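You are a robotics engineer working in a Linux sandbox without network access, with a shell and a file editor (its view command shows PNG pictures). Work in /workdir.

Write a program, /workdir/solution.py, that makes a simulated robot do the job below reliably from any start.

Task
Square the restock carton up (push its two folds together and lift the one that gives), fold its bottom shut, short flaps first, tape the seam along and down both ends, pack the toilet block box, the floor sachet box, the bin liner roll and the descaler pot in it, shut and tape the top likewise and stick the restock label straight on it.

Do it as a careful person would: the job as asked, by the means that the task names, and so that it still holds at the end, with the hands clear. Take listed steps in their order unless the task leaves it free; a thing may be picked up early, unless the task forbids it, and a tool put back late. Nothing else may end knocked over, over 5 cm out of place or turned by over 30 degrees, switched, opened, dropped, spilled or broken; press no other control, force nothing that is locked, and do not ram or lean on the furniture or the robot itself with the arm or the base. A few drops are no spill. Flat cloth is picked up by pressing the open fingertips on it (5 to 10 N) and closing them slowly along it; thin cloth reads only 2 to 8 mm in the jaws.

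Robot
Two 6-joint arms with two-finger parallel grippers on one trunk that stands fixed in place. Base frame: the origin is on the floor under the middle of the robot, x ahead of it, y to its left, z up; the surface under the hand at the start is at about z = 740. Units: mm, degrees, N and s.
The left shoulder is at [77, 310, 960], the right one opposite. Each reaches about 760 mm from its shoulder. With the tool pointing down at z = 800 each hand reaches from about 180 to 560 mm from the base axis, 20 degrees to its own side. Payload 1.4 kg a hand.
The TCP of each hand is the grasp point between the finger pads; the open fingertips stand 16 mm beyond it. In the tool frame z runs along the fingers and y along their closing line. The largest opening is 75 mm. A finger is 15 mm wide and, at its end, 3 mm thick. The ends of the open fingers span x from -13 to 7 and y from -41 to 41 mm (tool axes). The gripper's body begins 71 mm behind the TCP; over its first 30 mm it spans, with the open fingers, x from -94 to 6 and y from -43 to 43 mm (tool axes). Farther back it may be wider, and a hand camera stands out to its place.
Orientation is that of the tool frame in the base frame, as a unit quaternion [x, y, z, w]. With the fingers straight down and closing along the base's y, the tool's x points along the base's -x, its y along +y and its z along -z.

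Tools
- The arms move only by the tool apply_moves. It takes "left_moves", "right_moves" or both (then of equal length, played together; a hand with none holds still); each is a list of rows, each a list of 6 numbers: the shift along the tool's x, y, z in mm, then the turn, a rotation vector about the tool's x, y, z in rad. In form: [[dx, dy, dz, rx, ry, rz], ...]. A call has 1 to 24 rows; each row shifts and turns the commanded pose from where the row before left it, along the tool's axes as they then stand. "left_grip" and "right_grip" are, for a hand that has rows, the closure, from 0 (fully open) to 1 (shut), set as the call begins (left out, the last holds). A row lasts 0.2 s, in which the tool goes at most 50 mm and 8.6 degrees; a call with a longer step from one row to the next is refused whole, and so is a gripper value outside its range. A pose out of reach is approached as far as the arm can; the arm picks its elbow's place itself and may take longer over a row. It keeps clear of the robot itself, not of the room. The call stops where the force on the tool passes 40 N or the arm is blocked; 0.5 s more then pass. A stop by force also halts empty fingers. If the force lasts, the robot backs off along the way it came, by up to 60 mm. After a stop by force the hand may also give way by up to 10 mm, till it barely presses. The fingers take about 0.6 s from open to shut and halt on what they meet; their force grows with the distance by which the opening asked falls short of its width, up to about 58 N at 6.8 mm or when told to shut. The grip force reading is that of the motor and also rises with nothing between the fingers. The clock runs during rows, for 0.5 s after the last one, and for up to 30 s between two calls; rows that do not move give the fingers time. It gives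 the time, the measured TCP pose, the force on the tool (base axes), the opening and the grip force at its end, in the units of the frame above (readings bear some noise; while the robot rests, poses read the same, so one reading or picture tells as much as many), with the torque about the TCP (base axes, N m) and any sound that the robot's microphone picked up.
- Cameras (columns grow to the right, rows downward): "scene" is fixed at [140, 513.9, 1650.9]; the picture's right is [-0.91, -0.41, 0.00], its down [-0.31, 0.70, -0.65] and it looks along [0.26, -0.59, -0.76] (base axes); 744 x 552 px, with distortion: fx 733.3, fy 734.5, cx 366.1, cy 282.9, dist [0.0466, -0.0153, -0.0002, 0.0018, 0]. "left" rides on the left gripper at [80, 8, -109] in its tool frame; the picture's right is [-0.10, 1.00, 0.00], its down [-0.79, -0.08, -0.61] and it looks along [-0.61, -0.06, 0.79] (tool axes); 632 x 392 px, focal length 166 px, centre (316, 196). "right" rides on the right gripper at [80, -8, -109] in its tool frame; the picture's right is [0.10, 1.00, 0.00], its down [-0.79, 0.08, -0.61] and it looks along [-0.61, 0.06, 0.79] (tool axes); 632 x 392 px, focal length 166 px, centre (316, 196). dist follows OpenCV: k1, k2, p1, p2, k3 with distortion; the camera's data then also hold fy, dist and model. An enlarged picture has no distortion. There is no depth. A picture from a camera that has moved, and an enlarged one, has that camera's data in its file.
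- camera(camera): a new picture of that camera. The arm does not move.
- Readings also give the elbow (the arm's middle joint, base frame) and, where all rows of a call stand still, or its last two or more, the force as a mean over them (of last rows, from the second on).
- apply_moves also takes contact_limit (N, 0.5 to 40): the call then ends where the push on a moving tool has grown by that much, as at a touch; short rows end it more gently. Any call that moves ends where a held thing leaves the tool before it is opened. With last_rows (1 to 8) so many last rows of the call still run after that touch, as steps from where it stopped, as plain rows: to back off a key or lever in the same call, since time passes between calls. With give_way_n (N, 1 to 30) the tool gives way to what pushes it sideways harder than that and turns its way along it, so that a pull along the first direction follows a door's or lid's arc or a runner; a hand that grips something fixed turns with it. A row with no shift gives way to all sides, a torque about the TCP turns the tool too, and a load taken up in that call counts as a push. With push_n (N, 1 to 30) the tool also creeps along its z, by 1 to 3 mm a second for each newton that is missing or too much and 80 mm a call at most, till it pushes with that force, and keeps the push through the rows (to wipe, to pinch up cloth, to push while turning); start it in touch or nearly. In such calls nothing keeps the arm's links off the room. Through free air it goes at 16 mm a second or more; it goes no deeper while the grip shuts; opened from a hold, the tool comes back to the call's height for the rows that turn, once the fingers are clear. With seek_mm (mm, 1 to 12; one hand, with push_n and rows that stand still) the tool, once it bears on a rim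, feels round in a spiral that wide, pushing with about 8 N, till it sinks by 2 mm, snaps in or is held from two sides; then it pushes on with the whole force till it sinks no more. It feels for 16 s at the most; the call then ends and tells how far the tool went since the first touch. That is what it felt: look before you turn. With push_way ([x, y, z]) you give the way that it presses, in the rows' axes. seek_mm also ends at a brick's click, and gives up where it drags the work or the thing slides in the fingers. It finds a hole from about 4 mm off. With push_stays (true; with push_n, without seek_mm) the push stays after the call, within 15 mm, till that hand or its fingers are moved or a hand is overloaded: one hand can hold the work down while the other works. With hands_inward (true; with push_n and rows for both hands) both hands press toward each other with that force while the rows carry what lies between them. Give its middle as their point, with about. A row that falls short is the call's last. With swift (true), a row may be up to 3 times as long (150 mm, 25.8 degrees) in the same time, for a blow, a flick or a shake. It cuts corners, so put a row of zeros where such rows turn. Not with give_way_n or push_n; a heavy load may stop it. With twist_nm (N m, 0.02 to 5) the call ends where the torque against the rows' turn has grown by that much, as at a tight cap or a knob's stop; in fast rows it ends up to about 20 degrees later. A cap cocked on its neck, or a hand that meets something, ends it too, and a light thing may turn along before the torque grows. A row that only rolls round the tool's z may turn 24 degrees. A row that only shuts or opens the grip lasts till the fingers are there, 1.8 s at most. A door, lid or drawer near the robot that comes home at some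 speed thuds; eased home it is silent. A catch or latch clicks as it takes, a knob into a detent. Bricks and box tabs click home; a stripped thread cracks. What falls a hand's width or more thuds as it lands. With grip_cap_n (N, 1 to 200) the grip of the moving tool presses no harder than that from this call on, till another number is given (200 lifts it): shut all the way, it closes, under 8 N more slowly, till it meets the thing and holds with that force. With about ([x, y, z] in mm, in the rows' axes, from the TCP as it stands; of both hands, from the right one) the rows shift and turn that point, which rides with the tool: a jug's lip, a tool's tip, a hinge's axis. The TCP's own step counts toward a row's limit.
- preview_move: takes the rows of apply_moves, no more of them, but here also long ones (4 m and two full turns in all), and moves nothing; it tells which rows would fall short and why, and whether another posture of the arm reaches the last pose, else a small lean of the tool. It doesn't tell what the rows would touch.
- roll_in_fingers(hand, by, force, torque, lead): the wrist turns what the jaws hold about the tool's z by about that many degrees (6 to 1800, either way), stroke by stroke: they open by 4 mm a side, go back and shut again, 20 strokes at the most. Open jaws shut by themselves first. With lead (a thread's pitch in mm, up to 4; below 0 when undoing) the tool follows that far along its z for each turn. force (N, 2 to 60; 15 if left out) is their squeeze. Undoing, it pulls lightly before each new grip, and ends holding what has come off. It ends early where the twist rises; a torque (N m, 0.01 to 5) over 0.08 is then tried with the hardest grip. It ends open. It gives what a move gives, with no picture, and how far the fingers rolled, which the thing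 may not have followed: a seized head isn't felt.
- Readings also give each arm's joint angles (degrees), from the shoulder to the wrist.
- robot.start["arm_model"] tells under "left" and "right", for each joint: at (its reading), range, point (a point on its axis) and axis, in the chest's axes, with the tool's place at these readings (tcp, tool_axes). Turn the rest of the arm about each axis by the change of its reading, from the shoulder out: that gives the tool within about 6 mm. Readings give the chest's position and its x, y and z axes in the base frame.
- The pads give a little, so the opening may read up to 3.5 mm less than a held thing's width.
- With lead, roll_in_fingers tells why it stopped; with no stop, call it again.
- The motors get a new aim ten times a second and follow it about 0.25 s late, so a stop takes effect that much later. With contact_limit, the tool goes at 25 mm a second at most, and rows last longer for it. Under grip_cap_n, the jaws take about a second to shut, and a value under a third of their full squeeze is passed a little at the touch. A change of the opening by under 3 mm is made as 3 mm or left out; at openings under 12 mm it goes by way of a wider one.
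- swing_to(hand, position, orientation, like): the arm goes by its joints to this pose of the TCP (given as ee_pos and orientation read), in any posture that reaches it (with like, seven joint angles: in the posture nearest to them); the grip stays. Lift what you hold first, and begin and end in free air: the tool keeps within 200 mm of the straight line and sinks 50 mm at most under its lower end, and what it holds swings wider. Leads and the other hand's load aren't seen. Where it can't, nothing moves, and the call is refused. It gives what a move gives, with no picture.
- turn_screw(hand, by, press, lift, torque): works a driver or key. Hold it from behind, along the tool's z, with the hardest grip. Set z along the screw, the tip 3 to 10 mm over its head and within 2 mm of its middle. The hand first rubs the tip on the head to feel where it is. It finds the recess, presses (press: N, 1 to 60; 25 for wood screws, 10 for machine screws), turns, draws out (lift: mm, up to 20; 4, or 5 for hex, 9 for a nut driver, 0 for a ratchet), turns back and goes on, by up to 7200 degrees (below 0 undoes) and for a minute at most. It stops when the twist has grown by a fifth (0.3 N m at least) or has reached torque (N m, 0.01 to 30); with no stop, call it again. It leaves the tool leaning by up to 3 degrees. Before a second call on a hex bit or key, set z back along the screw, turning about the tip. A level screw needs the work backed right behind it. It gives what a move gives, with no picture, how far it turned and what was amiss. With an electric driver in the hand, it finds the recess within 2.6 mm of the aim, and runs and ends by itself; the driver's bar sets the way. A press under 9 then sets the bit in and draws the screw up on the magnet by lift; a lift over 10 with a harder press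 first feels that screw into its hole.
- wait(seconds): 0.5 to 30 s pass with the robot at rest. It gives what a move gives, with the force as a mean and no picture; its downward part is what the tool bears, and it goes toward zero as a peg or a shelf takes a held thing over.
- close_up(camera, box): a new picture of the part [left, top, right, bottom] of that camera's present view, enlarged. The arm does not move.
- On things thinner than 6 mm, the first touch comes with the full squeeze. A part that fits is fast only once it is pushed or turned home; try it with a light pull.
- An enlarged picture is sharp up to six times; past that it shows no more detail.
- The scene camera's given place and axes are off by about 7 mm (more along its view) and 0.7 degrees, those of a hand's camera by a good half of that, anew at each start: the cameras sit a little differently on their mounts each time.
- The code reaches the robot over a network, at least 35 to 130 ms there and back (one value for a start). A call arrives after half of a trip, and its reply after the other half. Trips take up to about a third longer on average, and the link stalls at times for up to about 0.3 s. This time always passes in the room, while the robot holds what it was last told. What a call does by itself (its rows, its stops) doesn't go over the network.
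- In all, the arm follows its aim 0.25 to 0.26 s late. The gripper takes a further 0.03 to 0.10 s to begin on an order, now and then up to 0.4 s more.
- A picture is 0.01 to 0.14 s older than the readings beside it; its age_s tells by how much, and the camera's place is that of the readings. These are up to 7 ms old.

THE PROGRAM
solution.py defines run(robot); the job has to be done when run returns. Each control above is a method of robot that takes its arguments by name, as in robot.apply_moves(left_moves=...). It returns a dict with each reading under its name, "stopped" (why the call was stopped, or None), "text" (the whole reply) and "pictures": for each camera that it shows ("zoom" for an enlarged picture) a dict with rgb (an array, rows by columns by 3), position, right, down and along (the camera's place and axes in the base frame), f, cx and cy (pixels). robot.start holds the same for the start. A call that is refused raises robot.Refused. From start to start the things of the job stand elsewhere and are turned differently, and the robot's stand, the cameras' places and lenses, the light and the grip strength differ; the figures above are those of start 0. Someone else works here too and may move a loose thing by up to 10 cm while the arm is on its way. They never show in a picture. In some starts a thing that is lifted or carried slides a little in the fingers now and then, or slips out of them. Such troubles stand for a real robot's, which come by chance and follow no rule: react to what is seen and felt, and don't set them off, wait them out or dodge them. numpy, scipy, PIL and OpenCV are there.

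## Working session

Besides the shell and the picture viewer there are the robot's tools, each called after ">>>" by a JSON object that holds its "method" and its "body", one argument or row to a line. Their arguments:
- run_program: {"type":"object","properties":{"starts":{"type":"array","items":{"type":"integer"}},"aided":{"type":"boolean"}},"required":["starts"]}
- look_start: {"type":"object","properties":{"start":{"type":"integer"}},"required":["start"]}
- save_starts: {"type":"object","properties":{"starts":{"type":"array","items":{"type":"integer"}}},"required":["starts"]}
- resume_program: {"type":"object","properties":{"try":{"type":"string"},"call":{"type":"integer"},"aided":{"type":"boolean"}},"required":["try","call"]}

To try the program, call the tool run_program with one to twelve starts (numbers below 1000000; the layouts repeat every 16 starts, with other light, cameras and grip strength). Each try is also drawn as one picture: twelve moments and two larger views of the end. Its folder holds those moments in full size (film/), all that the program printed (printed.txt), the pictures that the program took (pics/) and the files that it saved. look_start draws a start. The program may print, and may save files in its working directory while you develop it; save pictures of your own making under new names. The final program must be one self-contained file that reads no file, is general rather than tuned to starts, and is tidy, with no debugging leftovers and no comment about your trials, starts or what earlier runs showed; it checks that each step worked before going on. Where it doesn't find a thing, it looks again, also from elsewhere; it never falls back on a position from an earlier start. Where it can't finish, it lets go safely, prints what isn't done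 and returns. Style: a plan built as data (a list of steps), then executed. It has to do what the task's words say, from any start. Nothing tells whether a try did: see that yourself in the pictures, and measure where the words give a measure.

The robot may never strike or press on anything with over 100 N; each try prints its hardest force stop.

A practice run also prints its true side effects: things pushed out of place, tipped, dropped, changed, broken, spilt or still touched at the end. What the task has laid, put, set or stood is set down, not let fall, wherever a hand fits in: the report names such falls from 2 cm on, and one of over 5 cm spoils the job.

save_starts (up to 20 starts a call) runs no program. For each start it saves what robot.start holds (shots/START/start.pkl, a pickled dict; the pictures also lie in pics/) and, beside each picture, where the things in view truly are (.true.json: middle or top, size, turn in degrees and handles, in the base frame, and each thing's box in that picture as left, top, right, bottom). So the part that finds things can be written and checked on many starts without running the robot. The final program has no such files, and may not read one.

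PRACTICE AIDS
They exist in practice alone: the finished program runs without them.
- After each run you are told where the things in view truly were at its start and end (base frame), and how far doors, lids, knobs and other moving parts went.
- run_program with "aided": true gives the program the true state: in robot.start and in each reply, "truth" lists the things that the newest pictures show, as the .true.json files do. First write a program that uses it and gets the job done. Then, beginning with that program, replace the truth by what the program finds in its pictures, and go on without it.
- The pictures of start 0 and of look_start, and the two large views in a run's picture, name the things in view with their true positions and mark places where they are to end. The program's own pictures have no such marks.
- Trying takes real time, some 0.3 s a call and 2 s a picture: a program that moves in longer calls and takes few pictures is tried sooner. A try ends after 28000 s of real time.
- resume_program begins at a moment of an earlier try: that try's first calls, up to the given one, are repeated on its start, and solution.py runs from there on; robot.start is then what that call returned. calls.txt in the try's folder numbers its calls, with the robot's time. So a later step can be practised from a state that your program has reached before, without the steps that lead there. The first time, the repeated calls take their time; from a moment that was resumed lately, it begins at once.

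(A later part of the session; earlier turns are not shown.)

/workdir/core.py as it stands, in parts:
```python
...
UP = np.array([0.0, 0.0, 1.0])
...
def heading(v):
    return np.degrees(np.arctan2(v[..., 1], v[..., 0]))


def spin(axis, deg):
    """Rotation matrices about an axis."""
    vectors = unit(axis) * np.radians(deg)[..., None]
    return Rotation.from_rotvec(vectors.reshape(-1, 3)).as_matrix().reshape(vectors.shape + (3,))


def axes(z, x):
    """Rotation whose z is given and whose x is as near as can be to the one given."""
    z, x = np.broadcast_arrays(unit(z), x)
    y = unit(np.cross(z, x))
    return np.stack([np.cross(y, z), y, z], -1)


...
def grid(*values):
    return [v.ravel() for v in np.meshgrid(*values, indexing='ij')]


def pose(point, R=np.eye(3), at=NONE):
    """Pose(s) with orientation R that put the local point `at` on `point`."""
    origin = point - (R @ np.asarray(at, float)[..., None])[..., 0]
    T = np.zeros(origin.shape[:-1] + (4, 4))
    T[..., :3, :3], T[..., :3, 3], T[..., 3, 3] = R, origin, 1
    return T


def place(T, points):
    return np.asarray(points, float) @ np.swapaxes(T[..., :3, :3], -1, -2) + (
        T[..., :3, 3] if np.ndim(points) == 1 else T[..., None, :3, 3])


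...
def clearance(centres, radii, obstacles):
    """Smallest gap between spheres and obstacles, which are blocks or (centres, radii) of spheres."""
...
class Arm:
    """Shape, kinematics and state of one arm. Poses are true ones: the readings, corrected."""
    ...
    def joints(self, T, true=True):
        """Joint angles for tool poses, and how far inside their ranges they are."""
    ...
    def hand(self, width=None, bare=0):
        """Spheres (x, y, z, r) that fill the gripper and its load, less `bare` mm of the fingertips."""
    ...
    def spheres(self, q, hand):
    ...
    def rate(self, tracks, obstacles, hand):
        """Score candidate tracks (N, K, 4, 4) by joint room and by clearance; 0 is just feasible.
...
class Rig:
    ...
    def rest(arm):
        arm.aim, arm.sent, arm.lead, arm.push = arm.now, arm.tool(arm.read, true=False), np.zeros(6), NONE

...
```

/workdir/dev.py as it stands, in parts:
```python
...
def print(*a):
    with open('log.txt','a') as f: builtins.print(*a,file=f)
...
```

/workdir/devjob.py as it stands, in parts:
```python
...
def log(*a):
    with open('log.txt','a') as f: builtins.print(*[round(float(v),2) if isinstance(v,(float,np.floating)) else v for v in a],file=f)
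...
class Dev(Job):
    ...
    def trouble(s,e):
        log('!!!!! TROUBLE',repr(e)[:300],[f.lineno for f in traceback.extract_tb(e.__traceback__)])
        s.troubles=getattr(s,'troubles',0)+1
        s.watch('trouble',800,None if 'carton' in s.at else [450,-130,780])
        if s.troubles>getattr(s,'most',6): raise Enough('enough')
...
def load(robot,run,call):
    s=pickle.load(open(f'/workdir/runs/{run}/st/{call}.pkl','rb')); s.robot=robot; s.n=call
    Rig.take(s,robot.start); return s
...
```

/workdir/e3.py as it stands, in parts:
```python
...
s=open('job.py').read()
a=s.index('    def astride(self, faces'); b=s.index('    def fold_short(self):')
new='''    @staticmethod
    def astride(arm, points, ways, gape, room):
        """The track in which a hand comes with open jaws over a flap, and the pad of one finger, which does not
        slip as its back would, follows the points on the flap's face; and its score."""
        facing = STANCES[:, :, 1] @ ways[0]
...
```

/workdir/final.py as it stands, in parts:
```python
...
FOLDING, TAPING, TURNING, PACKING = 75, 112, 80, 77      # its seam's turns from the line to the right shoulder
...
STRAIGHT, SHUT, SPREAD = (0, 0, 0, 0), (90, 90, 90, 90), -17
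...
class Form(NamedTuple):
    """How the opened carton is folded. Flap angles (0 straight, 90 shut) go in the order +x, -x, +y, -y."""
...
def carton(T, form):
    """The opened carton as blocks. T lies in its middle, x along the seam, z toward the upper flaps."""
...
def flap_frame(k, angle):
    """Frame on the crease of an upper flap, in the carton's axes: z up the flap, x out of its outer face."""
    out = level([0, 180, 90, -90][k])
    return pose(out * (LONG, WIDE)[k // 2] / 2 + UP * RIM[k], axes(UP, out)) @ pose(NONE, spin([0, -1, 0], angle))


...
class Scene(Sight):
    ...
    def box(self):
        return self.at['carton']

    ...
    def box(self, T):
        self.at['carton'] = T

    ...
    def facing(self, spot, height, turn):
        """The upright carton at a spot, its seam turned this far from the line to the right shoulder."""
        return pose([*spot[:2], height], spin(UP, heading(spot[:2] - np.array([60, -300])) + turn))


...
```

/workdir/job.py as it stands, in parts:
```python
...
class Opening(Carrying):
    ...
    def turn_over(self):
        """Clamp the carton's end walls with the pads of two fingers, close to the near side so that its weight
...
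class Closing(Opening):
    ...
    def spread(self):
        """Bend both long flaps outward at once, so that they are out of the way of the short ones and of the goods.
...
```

```bash
cd /workdir && cat > t4.py <<'E'
from devjob import *
import devjob,glob
devjob.log=lambda *a:None
class Done(Exception): pass
def clamp(s,tracks,ways,force,width=0):
    path=sys._getframe(1).f_locals['path']; form=Form(lower=SHUT)
    for arm in s.arms:
        H=arm.hand(74)
        for k in (2,3,4,5,8):
            c,r=arm.spheres(arm.joints(tracks[arm][k])[0],H)
            g=np.array([clearance(c[i:i+1],r[i:i+1],carton(path[k],form)) for i in range(len(r))]).ravel()
            f=g[11:11+34]; b=g[45:]
            print('  ',arm.name[0],k,'limbs',g[:11].min().round(),'finger',[(tuple(H[i,:3].round().astype(int).tolist()),int(f[i])) for i in np.argsort(f)[:1]],'root',[(tuple(H[i+22,:3].round().astype(int).tolist()),int(f[22:][i])) for i in np.argsort(f[22:])[:2]],'body',[(tuple(H[34+i,:3].astype(int).tolist()),int(b[i])) for i in np.argsort(b)[:2]])
        print('   z',tracks[arm][2,:3,2].round(2),'x',tracks[arm][2,:3,0].round(2), 'q',arm.joints(tracks[arm][3])[0], arm.joints(tracks[arm][2:9])[1])
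    raise Done
Dev.clamp=clamp; Dev.note=lambda *a:None
for d in ['runs/076_start90','runs/076_start81']:
    L=open(d+'/log.txt').read().split('##### 12')
    k=int(L[1].split('call ')[1].split()[0]); j=pickle.load(open(f'{d}/st/{k}.pkl','rb'))
    j.box=j.facing(j.station+[30,0],j.box[2,3],TURNING); print(d,j.station)
    try: j.turn_over()
    except Done: pass
E
python3 t4.py; python3 - <<'E'
import cv2,glob,numpy as np
fs=['runs/076_start90/w/0384 trouble.png']+sorted(glob.glob('runs/076_start90/w/04[01]* clamped*'))[:2]+sorted(glob.glob('runs/075_start77/w/*trouble*'))[1:2]
print(fs); cv2.imwrite('v/a.png',np.hstack([cv2.resize(cv2.imread(f),(500,400)) for f in fs]))
E
```

```text
runs/076_start90 [ 420. -140.]
   l 2 limbs 104.0 finger [((-4, 38, 12), -1)] root [((-54, 47, -40), 29), ((-28, 47, -40), 31)] body [((-44, 22, -82), 38), ((-44, -22, -82), 40)]
   l 3 limbs 104.0 finger [((-4, 38, 12), -1)] root [((-54, 47, -40), 29), ((-28, 47, -40), 31)] body [((-44, 22, -82), 38), ((-44, -22, -82), 40)]
   l 4 limbs 104.0 finger [((-4, 38, 12), -1)] root [((-54, 47, -40), 29), ((-28, 47, -40), 31)] body [((-44, 22, -82), 38), ((-44, -22, -82), 40)]
   l 5 limbs 104.0 finger [((-4, 38, 12), -1)] root [((-54, 47, -40), 29), ((-28, 47, -40), 31)] body [((-44, 22, -82), 38), ((-44, -22, -82), 40)]
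   l 8 limbs 124.0 finger [((-4, 38, 12), -1)] root [((-54, 47, -40), 30), ((-28, 47, -40), 31)] body [((-12, 22, -82), 52), ((-44, 22, -82), 54)]
   z [ 0.8 -0.6 -0.3] x [-0.4  0.  -0.9] q [ 56.   10.4 138.8 -36.4 105.8  23.4] [31.5 36.2 49.3 66.2 64.2 64.2 61.2]
   r 2 limbs 111.0 finger [((2, -38, 12), -1)] root [((-1, -47, -40), 28), ((-28, -47, -40), 30)] body [((-44, -22, -82), 43), ((-12, -22, -82), 46)]
   r 3 limbs 111.0 finger [((2, -38, 12), -1)] root [((-1, -47, -40), 28), ((-28, -47, -40), 30)] body [((-44, -22, -82), 43), ((-12, -22, -82), 46)]
   r 4 limbs 111.0 finger [((2, -38, 12), -1)] root [((-1, -47, -40), 28), ((-28, -47, -40), 30)] body [((-44, -22, -82), 43), ((-12, -22, -82), 46)]
   r 5 limbs 111.0 finger [((2, -38, 12), -1)] root [((-1, -47, -40), 28), ((-28, -47, -40), 30)] body [((-44, -22, -82), 43), ((-12, -22, -82), 46)]
   r 8 limbs 120.0 finger [((2, -38, 12), -1)] root [((-1, -47, -40), 27), ((-28, -47, -40), 32)] body [((-12, -22, -82), 45), ((87, -8, -123), 51)]
   z [ 0.7  0.7 -0.1] x [-0.2  0.1 -1. ] q [-18.8   6.3 155.3 -45.2  25.   -8.7] [ 7.  19.6 30.6 41.3 30.9 37.  42.4]
runs/076_start81 [ 470. -130.]
   l 2 limbs 103.0 finger [((-4, 38, 12), -1)] root [((-54, 47, -40), 29), ((-28, 47, -40), 31)] body [((-44, 22, -82), 37), ((-44, -22, -82), 40)]
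   l 3 limbs 103.0 finger [((-4, 38, 12), -1)] root [((-54, 47, -40), 29), ((-28, 47, -40), 31)] body [((-44, 22, -82), 37), ((-44, -22, -82), 40)]
   l 4 limbs 103.0 finger [((-4, 38, 12), -1)] root [((-54, 47, -40), 29), ((-28, 47, -40), 31)] body [((-44, 22, -82), 37), ((-44, -22, -82), 40)]
   l 5 limbs 103.0 finger [((-4, 38, 12), -1)] root [((-54, 47, -40), 29), ((-28, 47, -40), 31)] body [((-44, 22, -82), 37), ((-44, -22, -82), 40)]
   l 8 limbs 124.0 finger [((-4, 38, 12), -1)] root [((-54, 47, -40), 30), ((-28, 47, -40), 31)] body [((-12, 22, -82), 51), ((-44, 22, -82), 54)]
   z [ 0.8 -0.6 -0.3] x [-0.4  0.  -0.9] q [ 49.   14.1 134.3 -36.2  99.4  20.6] [30.3 40.7 55.1 62.3 54.6 59.  52. ]
   r 2 limbs 111.0 finger [((2, -38, 12), -1)] root [((-1, -47, -40), 28), ((-28, -47, -40), 31)] body [((-44, -22, -82), 44), ((-12, -22, -82), 46)]
   r 3 limbs 111.0 finger [((2, -38, 12), -1)] root [((-1, -47, -40), 28), ((-28, -47, -40), 31)] body [((-44, -22, -82), 44), ((-12, -22, -82), 46)]
   r 4 limbs 111.0 finger [((2, -38, 12), -1)] root [((-1, -47, -40), 28), ((-28, -47, -40), 31)] body [((-44, -22, -82), 44), ((-12, -22, -82), 46)]
   r 5 limbs 111.0 finger [((2, -38, 12), -1)] root [((-1, -47, -40), 28), ((-28, -47, -40), 31)] body [((-44, -22, -82), 44), ((-12, -22, -82), 46)]
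   r 8 limbs 121.0 finger [((2, -38, 12), -1)] root [((-1, -47, -40), 28), ((-28, -47, -40), 32)] body [((-12, -22, -82), 45), ((87, -8, -123), 53)]
   z [ 0.7  0.7 -0.1] x [-0.2  0.1 -1. ] q [-14.3  10.5 149.2 -47.1  29.1  -4.4] [ 6.  25.5 32.9 41.6 29.7 35.8 39.5]
['runs/076_start90/w/0384 trouble.png', 'runs/076_start90/w/0405 clamped 240.png', 'runs/076_start90/w/0408 clamped 240.png', 'runs/075_start77/w/0336 trouble.png']
```

View /workdir/v/a.png

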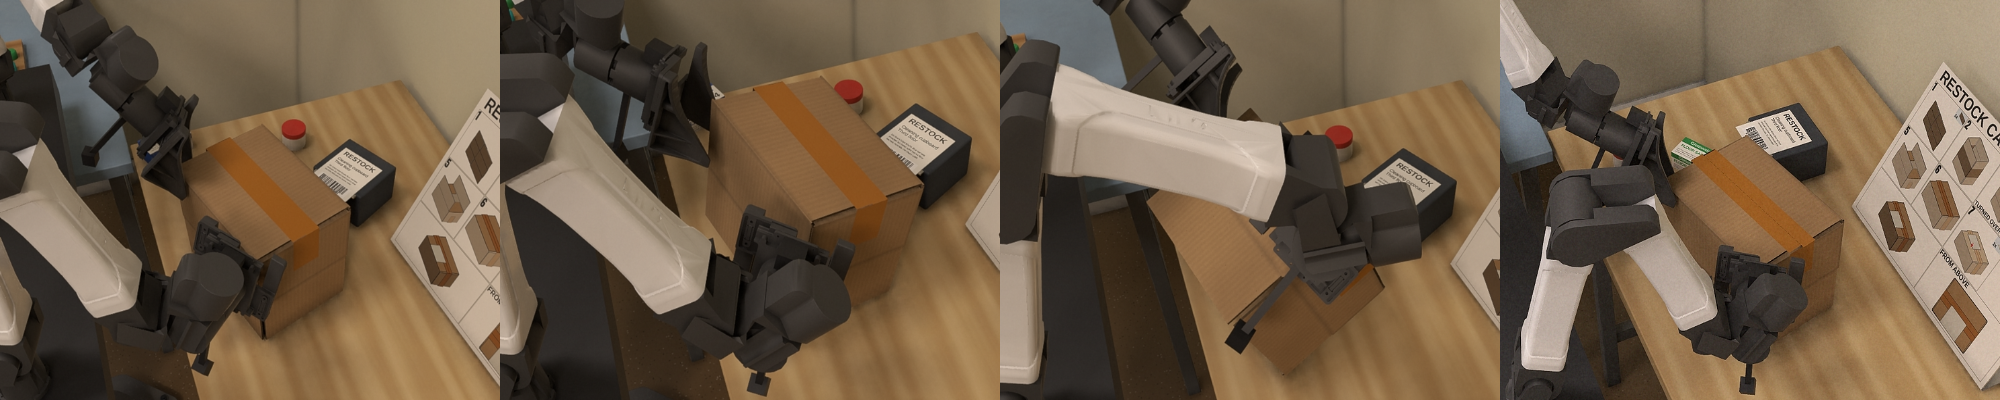

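```bash
cd /workdir; grep -H "blocked" runs/0[5-7]*/log.txt | grep PRINT | sed -E 's/runs.//; s/.log.txt:PRINT Could not//; s/the robot stopped: stopped in//; s/; the commanded.*//' | cut -c1-150 | tail -30; cat > t5.py <<'E'
from devjob import *
import devjob,glob
devjob.log=lambda *a:None
Dev.note=Dev.watch=lambda *a:None
class Done(Exception): pass
d='runs/076_start90'
L=open(d+'/log.txt').read().split('##### 12')
k=int(L[1].split('call ')[1].split()[0]); j=pickle.load(open(f'{d}/st/{k}.pkl','rb'))
j.box=j.facing(j.station+[30,0],j.box[2,3],TURNING)
class R:
    def apply_moves(s,**k):
        m=np.array(k['left_moves']); print(len(m),'rows; per row mm',np.linalg.norm(m[:,:3],axis=1).round(),'deg',np.degrees(np.linalg.norm(m[:,3:],axis=1)).round(1))
        return dict(text='',stopped=None)
j.robot=R(); Dev.take=lambda s,r:r
def gather(s,goals,w):
    for a,g in zip(s.arms,goals): a.read=a.joints(g)[0]-a.offset; s.rest(a)
Dev.gather=gather
Arm.working=property(lambda a:place(a.aim,a.point))
Dev.look=lambda *a:None
try: j.turn_over()
except Exception as e: print(repr(e))
E
python3 t5.py
```

```text
062_start14 fold the short top flaps in:  row 24 (right hand): the arm was blocked (hand on something outside)
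064_start1 square the carton up:  row 4 (right hand): the arm was blocked
064_start14 fold the left bottom flap in:  row 1 (left hand): the arm was blocked
071_start37 lay the carton on its side:  row 3 (left hand): the arm was blocked (hand on something outside)
071_start39 tape the bottom:  row 24 (right hand): the arm was blocked
071_start39/log.txt:PRINT While letting go:  row 1 (right hand): the arm was blocked
071_start47 shut the far top flap:  row 4 (left hand): the arm was blocked (hand on something outside)
071_start47 shut the far top flap:  row 4 (left hand): the arm was blocked (hand on something outside)
071_start47 shut the far top flap:  row 4 (left hand): the arm was blocked (hand on something outside)
071_start47 shut the far top flap:  row 4 (left hand): the arm was blocked (hand on something outside)
071_start47 shut the far top flap:  row 4 (left hand): the arm was blocked (hand on something outside)
074_start49 lay the carton on its side:  row 3 (left hand): the arm was blocked (hand on something outside)
075_start64 bend the near bottom flap over them:  row 7 (left hand): the arm was blocked
075_start69 bend the near bottom flap over them:  row 7 (left hand): the arm was blocked
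075_start77 lay the carton on its side:  row 5 (left hand): the arm was blocked (hand on something outside)
075_start77 lay the carton on its side:  row 5 (left hand): the arm was blocked (hand on something outside)
076_start87 tape the bottom:  row 24 (right hand): the arm was blocked
076_start90 lay the carton on its side:  row 6 (left hand): the arm was blocked (hand on something outside)
7 rows; per row mm [14.  7.  7.  7. 11.  6.  6.] deg [0.8 0.  0.  0.  0.4 0.1 0. ]
5 rows; per row mm [12. 12. 12. 12. 12.] deg [2.5 2.5 2.5 2.5 2.5]
6 rows; per row mm [18.  7.  7.  7.  6.  6.] deg [1.5 0.9 0.9 0.9 0.9 0.9]
8 rows; per row mm [6. 6. 6. 6. 6. 6. 6. 5.] deg [1.8 1.8 1.8 1.8 1.8 1.8 1.8 1.8]
7 rows; per row mm [4. 5. 4. 4. 4. 3. 3.] deg [3.3 3.5 3.  3.  3.  3.1 3.1]
3 rows; per row mm [5. 5. 5.] deg [3.4 3.5 3.5]
3 rows; per row mm [13.  9.  9.] deg [0.  0.1 0.1]
5 rows; per row mm [12. 11. 11. 11. 11.] deg [1.5 0.2 0.2 0.2 0.2]
18 rows; per row mm [13.  8.  8.  9.  9.  9.  9.  9.  9.  9. 12. 13. 13. 10. 11.  8.  8.  8.] deg [5.  4.2 4.2 4.2 4.2 4.2 4.2 4.3 4.3 4.4 4.4 4.5 1.5 0.  0.1 0.  0.  0. ]
```

```bash
cd /workdir && cat > solution.py <<'E'
from PIL import Image
def run(robot):
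    print(robot.start['text'][:900])
    for k in range(2):
        r=robot.wait(seconds=0.5); print('width',r['left_gripper_width'],r['left_finger_force'])
    for c in ('left','right','scene'): r=robot.camera(camera=c)
    print([(t['name'],t.get('middle'),t.get('turn')) for t in r.get('truth',[]) if isinstance(t,dict) and 'carton' in t.get('name','')][:3])
E
```

```text
(no output)
```

>>> {"method": "resume_program", "body": {
  "try": "078_start100",
  "call": 132,
  "aided": true
}}

```text
start 100: the program ran to its end; ended at 285 s after 5 calls; force stops 0; side effects: restock carton back bottom is still touched; restock carton front bottom is still touched; picture: runs/079_start100/film.png
truly, at the start (base frame, mm): restock carton middle [528.0, -138.0, 742.0], turned -91.0 degrees; toilet block box middle [523.0, 133.0, 760.0], turned -23.0 degrees; restock carton inside top [484.0, -137.0, 828.0], turned -91.0 degrees; floor sachet box middle [325.0, -61.0, 758.0], turned 50.0 degrees; bin liner roll middle [613.0, 249.0, 758.0], turned -164.0 degrees; descaler pot middle [394.0, 131.0, 760.0], turned -111.0 degrees; restock label middle [665.0, 113.0, 815.0], turned -91.0 degrees; restock carton front bottom flap middle [434.0, -137.0, 742.0], turned to 0.0 degrees (shut 90.0, open 0.0); restock carton left bottom flap middle [439.0, -102.0, 749.0], turned to 0.0 degrees (shut 90.0, open 0.0); restock carton back bottom flap middle [432.0, -307.0, 752.0], turned to 0.0 degrees (shut 90.0, open 0.0); restock carton left wall middle [529.0, -103.0, 749.0], turned to 2.0 degrees (shut 90.0, open 0.0); restock carton back wall middle [526.0, -308.0, 752.0], turned to 178.0 degrees (shut 90.0, open 0.0); restock carton left top flap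 middle [619.0, -104.0, 749.0], turned to 0.0 degrees (shut 90.0, open 0.0); restock carton front top flap middle [622.0, -139.0, 742.0], turned to 0.0 degrees (shut 90.0, open 0.0); restock carton back top flap middle [620.0, -309.0, 752.0], turned to 0.0 degrees (shut 90.0, open 0.0)
truly, at the end (base frame, mm): restock carton middle [355.0, -132.0, 877.0], turned -69.0 degrees; toilet block box middle [523.0, 133.0, 760.0], turned -23.0 degrees; floor sachet box middle [352.0, 223.0, 758.0], turned 21.0 degrees; bin liner roll middle [613.0, 249.0, 758.0], turned -164.0 degrees; descaler pot middle [394.0, 131.0, 760.0], turned -111.0 degrees; restock label middle [665.0, 113.0, 815.0], turned -91.0 degrees; restock carton front bottom flap middle [350.0, -134.0, 970.0], turned to -5.2 degrees (shut 90.0, open 0.0); restock carton back bottom flap middle [524.0, -111.0, 973.0], turned to 2.0 degrees (shut 90.0, open 0.0); restock carton right bottom flap middle [483.0, -235.0, 968.0], turned to -0.0 degrees (shut 90.0, open 0.0); restock carton left bottom flap middle [396.0, -8.0, 968.0], turned to 0.0 degrees (shut 90.0, open 0.0); restock carton back wall middle [527.0, -110.0, 879.0], turned to 104.4 degrees (shut 90.0, open 0.0); restock carton left wall middle [397.0, -7.0, 878.0], turned to 75.6 degrees (shut 90.0, open 0.0); restock carton right wall middle [484.0, -235.0, 878.0], turned to 75.6 degrees (shut 90.0, open 0.0); restock carton back top flap middle [528.0, -110.0, 785.0], turned to 0.1 degrees (shut 90.0, open 0.0); restock carton left top flap middle [399.0, -7.0, 788.0], turned to 0.0 degrees (shut 90.0, open 0.0); restock carton right top flap middle [485.0, -235.0, 788.0], turned to -0.0 degrees (shut 90.0, open 0.0)
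truly, parts that move: restock carton front bottom flap turns from 90 (shut) to 0 (open) degrees: 0 at the start, -5.3 to 0.1 on the way, -5.2 at the end; restock carton left bottom flap turns from 90 (shut) to 0 (open) degrees: 0 at the start, 0 to 0 on the way, 0 at the end; restock carton back bottom flap turns from 90 (shut) to 0 (open) degrees: 0 at the start, -4.1 to 2.7 on the way, 2 at the end; restock carton left wall turns from 90 (shut) to 0 (open) degrees: 2 at the start, 2 to 135 on the way, 75.6 at the end; restock carton back wall turns from 90 (shut) to 0 (open) degrees: 178 at the start, 45 to 178 on the way, 104.4 at the end; restock carton left top flap turns from 90 (shut) to 0 (open) degrees: 0 at the start, 0 to 0 on the way, 0 at the end; restock carton front top flap turns from 90 (shut) to 0 (open) degrees: 0 at the start, 0 to 4 on the way, 0.8 at the end; restock carton back top flap turns from 90 (shut) to 0 (open) degrees: 0 at the start, 0 to 0.1 on the way, 0.1 at the end
time_s: 282.7
left_ee_pos: [344.3, -102.1, 984.5]
left_orientation: [0.561, 0.656, -0.318, 0.392]
left_contact_force: [-1.6, 1.8, -0.1]
left_mean force: [-1.98, 2.32, 0.52]
left_ft_torque: [0.19, 0.14, -0.05]
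left_gripper_width: 33.1
left_finger_force: 52.0
left_joint angles: [47.1, 13.1, 0.0, 107.1, 3.5, 62.2, -18.8]
left_elbow: [114.2, 241.1, 1216.9]
right_ee_pos: [522.7, -135.1, 997.5]
right_orientation: [0.621, -0.531, -0.229, -0.529]
right_contact_force: [-0.5, -0.4, 1.4]
right_mean force: [0.17, -0.75, 1.63]
right_ft_torque: [-0.05, 0.15, -0.02]
right_gripper_width: 65.9
right_finger_force: 0.2
right_joint angles: [4.8, 19.2, 0.0, 100.1, 14.4, 29.0, -65.9]
right_elbow: [166.0, -290.9, 1208.9]
left joints allow a turn about the tool's z of: [100.0, -140.0]
chest position: [-0.0, 0.1, 960.1]
chest axes: [[1.0, 0.0, 0.0], [0.0, 1.0, 0.0], [0.0, 0.0, 1.0]]
width 33.1 51.5
width 33.1 51.6
[('restock carton', None, None), ('restock carton front bottom flap', None, None), ('restock carton back bottom flap', None, None)]
```

```bash
cd /workdir && cp final_v1.py solution.py && ls runs/079*/pics
```

```text
163_left.json
163_left.png
164_right.json
164_right.png
165_scene.json
165_scene.png
```

```bash
cd /workdir && python3 - <<'E'
import cv2,numpy as np
a=[cv2.imread(f'runs/079_start100/pics/{n}.png') for n in ('163_left','164_right','165_scene')]
cv2.imwrite('v/a.png',np.vstack([cv2.resize(a[0],None,fx=2,fy=2,interpolation=cv2.INTER_CUBIC),np.hstack([a[1],cv2.resize(a[2],(632,392))])]))
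E
```

```text
(no output)
```

View /workdir/v/a.png

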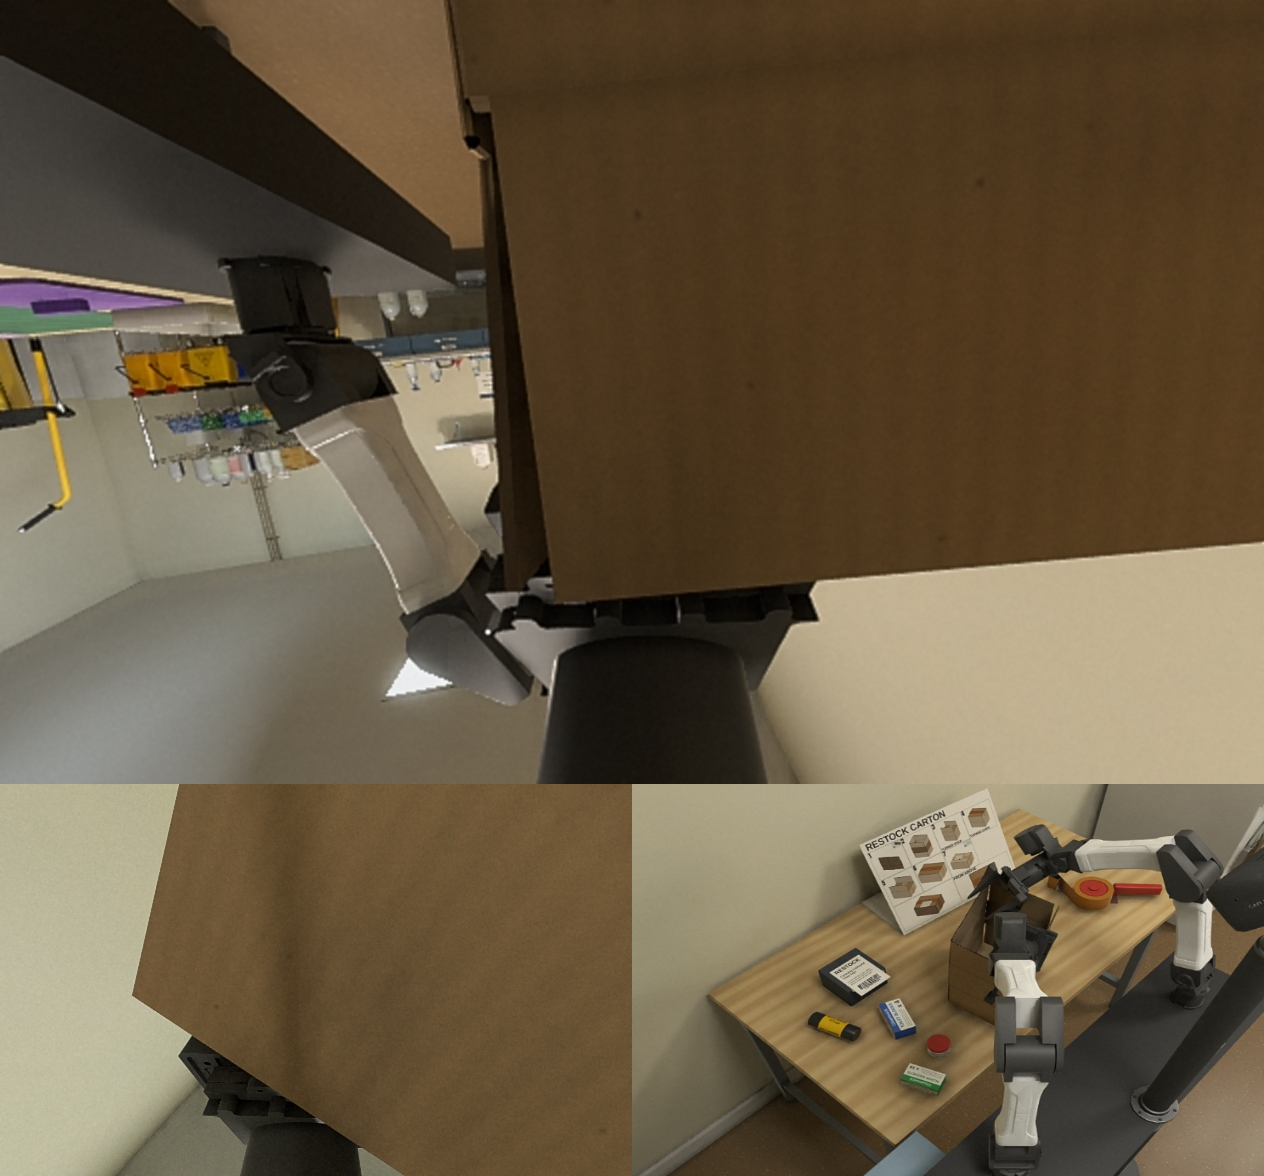

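```bash
cd /workdir && cat t1.py | head -30; cat > t6.py <<'E'
from devjob import *
import devjob,glob,job
devjob.log=lambda *a:None
class Done(Exception): pass
def by_edge(self, angles, room):
        along, skew, flip = grid([-90,-67,-45, -22, 0, 22], np.arange(20, 61, 10), [1, -1])
        jaws = pose(np.c_[0 * along, along, 0 * along + 66], spin([1, 0, 0], skew) @ axes(-UP, np.outer(flip, [0, 1, 0])))
        tracks = self.box @ flap_frame(2, angles) @ jaws[:, None]
        tracks[:, 0] = tracks[:, 0] @ pose(-58 * UP)
        scores = self.left.rate(tracks, room, self.left.hand(50))
        s=scores.reshape(6,5,2).max(-1); print(' | '.join(' '.join(f'{v:4.1f}' for v in r) for r in s[1:5]), flip[scores.argmax()])
        k = np.argmax(np.where(scores > 0, scores.clip(None, 1.2) - np.abs(along) / 120 - np.abs(skew) / 300, scores - 9))
        return tracks[k], scores[k]
Dev.by_edge=by_edge; Dev.note=lambda *a:None
def gather(*a): raise Done
Dev.gather=gather
for d in sorted(glob.glob('runs/076*'))[:7]:
  for st in ('5','14'):
    L=open(d+'/log.txt').read().split('##### '+st+' ')
    if len(L)<2: continue
    k=int(L[1].split('call ')[1].split()[0]); j=pickle.load(open(f'{d}/st/{k}.pkl','rb')); j.attempt=0; j.clock=0
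    print(d[5:],st,j.box[:2,3].round(),round(heading(j.box[:3,0])),j.form.corner)
    j.restore=lambda *a:None
    try: j.spread()
    except Done: pass
E
time python3 t6.py
```

```text
from devjob import *
class Stop(Exception): pass
for run,k in (('076_start87',5),('076_start89',5),('076_start80',5),('076_start85',5),('076_start94',5),('076_start82',14),('076_start91',14),('076_start90',14),('076_start89',14),('076_start94',14)):
    n=int(next(l for l in open(f'runs/{run}/log.txt') if l.startswith(f'##### {k} ')).split('call')[1].split()[0])
    j=pickle.load(open(f'runs/{run}/st/{n}.pkl','rb'))
    out=[]; j.note=lambda *a: out.append(' '.join(str(np.round(v,2)) if not isinstance(v,str) else v for v in a))
    def g(*a): raise Stop
    j.gather=g; j.restore=lambda t:None
    t=time.time()
    try: j.spread()
    except Failed as e: out.append(str(e))
    except Stop: pass
    print(run,k,n,j.box[:3,3].round(),round(heading(j.box[:3,0])),j.form.corner,' | '.join(out),round(time.time()-t,1))
076_start80 5 [ 437. -129.] 99 82
-1.0  1.4  2.1  1.4  0.5 | -1.0 -0.0  1.4  2.1  1.5 | -1.0 -1.9 -0.6  0.9  1.3 | -1.0 -1.0 -1.0 -1.0 -0.4 -1
-1.0  0.3  1.4  1.4  0.5 | -1.0 -0.9  0.1  1.2  1.5 | -1.0 -1.5 -1.0 -0.2  0.8 | -1.0 -1.0 -1.4 -1.1 -0.5 -1
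076_start80 14 [ 432. -136.] 101 90
-0.7  1.8  1.7  1.1  0.4 | -0.9 -0.0  1.4  2.1  1.3 | -1.3 -1.9 -0.6  0.9  1.4 | -1.0 -1.7 -1.0 -1.0 -0.4 -1
-1.0 -0.2  0.9  1.1  0.4 | -1.4 -1.2 -0.4  0.6  1.3 | -2.9 -2.0 -1.3 -0.6  0.3 | -1.0 -2.1 -1.9 -1.4 -0.9 -1
076_start81 5 [ 472. -139.] 100 82
-1.0  1.0  2.1  1.4  0.5 | -1.0 -0.0  1.4  2.1  1.5 | -1.0 -1.0 -0.6  0.9  1.3 | -1.0 -1.0 -1.0 -1.0 -0.4 -1
-1.0  0.2  1.3  1.4  0.5 | -1.0 -0.9 -0.0  1.1  1.5 | -1.0 -1.0 -1.1 -0.3  0.7 | -1.0 -1.0 -1.4 -1.2 -0.5 -1
076_start81 14 [ 460. -134.] 99 90
-0.6  1.8  1.7  1.1  0.4 | -2.2 -0.0  1.4  2.1  1.3 | -1.0 -1.9 -0.6  0.9  1.4 | -1.0 -1.7 -1.0 -1.0 -0.4 -1
-0.9 -0.0  1.1  1.1  0.4 | -2.0 -1.1 -0.2  0.8  1.3 | -1.0 -1.8 -1.2 -0.5  0.5 | -1.0 -2.3 -1.7 -1.3 -0.7 -1
076_start82 5 [ 415. -119.] 101 82
-0.7  1.6  2.1  1.4  0.5 | -1.0 -0.0  1.4  2.1  1.5 | -1.0 -1.9 -0.6  0.9  1.3 | -1.0 -1.7 -1.0 -1.0 -0.4 -1
-0.7  0.2  1.3  1.4  0.5 | -1.0 -1.0 -0.1  1.0  1.5 | -1.0 -1.7 -1.2 -0.3  0.6 | -1.0 -2.6 -1.5 -1.3 -0.6 -1
076_start82 14 [ 397. -142.] 110 90
-1.0  1.6  1.7  1.1  0.4 | -1.2 -0.0  1.4  2.1  1.3 | -1.3 -1.9 -0.6  0.9  1.4 | -1.0 -1.7 -1.0 -1.0 -0.4 -1
-3.6 -0.6  1.3  1.1  0.4 | -3.7 -2.3 -0.1  1.0  1.3 | -3.7 -3.5 -0.9 -0.3  0.6 | -1.0 -3.6 -2.5 -1.2 -0.5 -1
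076_start84 5 [ 440. -140.] 99 82
-1.0  1.4  2.1  1.4  0.5 | -1.0 -0.0  1.4  2.1  1.5 | -1.0 -1.9 -0.6  0.9  1.3 | -1.0 -1.0 -1.0 -1.0 -0.4 -1
-1.0  0.4  1.5  1.4  0.5 | -1.0 -0.8  0.1  1.2  1.5 | -1.0 -1.5 -1.0 -0.1  0.9 | -1.0 -1.0 -1.3 -1.1 -0.4 -1
076_start84 14 [ 419. -141.] 103 90
-0.8  1.8  1.7  1.1  0.4 | -1.0 -0.0  1.4  2.1  1.3 | -1.3 -1.9 -0.6  0.9  1.4 | -1.0 -1.7 -1.0 -1.0 -0.4 -1
-0.9 -0.3  0.8  1.1  0.4 | -1.8 -1.3 -0.5  0.5  1.3 | -2.8 -2.1 -1.4 -0.7  0.2 | -1.0 -2.2 -2.0 -1.5 -0.9 -1
076_start85 5 [ 441. -134.] 100 82
-1.0  1.2  2.1  1.4  0.5 | -1.0 -0.0  1.4  2.1  1.5 | -1.0 -1.0 -0.6  0.9  1.3 | -1.0 -1.0 -1.0 -1.0 -0.4 -1
-1.0  0.3  1.4  1.4  0.5 | -1.0 -0.9  0.0  1.1  1.5 | -1.0 -1.0 -1.1 -0.2  0.8 | -1.0 -1.0 -1.4 -1.2 -0.5 -1
076_start85 14 [ 428. -132.] 102 90
-0.8  1.8  1.7  1.1  0.4 | -0.9 -0.0  1.4  2.1  1.3 | -1.3 -1.9 -0.6  0.9  1.4 | -1.0 -1.7 -1.0 -1.0 -0.4 -1
-0.9 -0.3  0.8  1.1  0.4 | -1.1 -1.3 -0.5  0.5  1.3 | -2.6 -2.1 -1.4 -0.7  0.2 | -1.0 -1.8 -1.9 -1.5 -0.9 -1
076_start87 5 [ 438. -131.] 100 82
-1.0  1.4  2.1  1.4  0.5 | -1.0 -0.0  1.4  2.1  1.5 | -1.0 -1.9 -0.6  0.9  1.3 | -1.0 -1.0 -1.0 -1.0 -0.4 -1
-1.0  0.3  1.4  1.4  0.5 | -1.0 -0.9  0.0  1.1  1.5 | -1.0 -1.6 -1.1 -0.2  0.8 | -1.0 -1.0 -1.4 -1.2 -0.5 -1
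076_start88 5 [ 475. -134.] 98 82
-1.0  0.7  2.1  1.4  0.5 | -1.0 -1.0  1.4  2.1  1.5 | -1.0 -1.0 -0.6  0.9  1.3 | -1.0 -1.0 -1.0 -1.0 -0.4 -1
-1.0  0.4  1.5  1.4  0.5 | -1.0 -1.0  0.2  1.3  1.5 | -1.0 -1.0 -1.0 -0.1  0.9 | -1.0 -1.0 -1.3 -1.1 -0.4 -1
real	0m8.136s
user	0m7.939s
sys	0m0.332s
```

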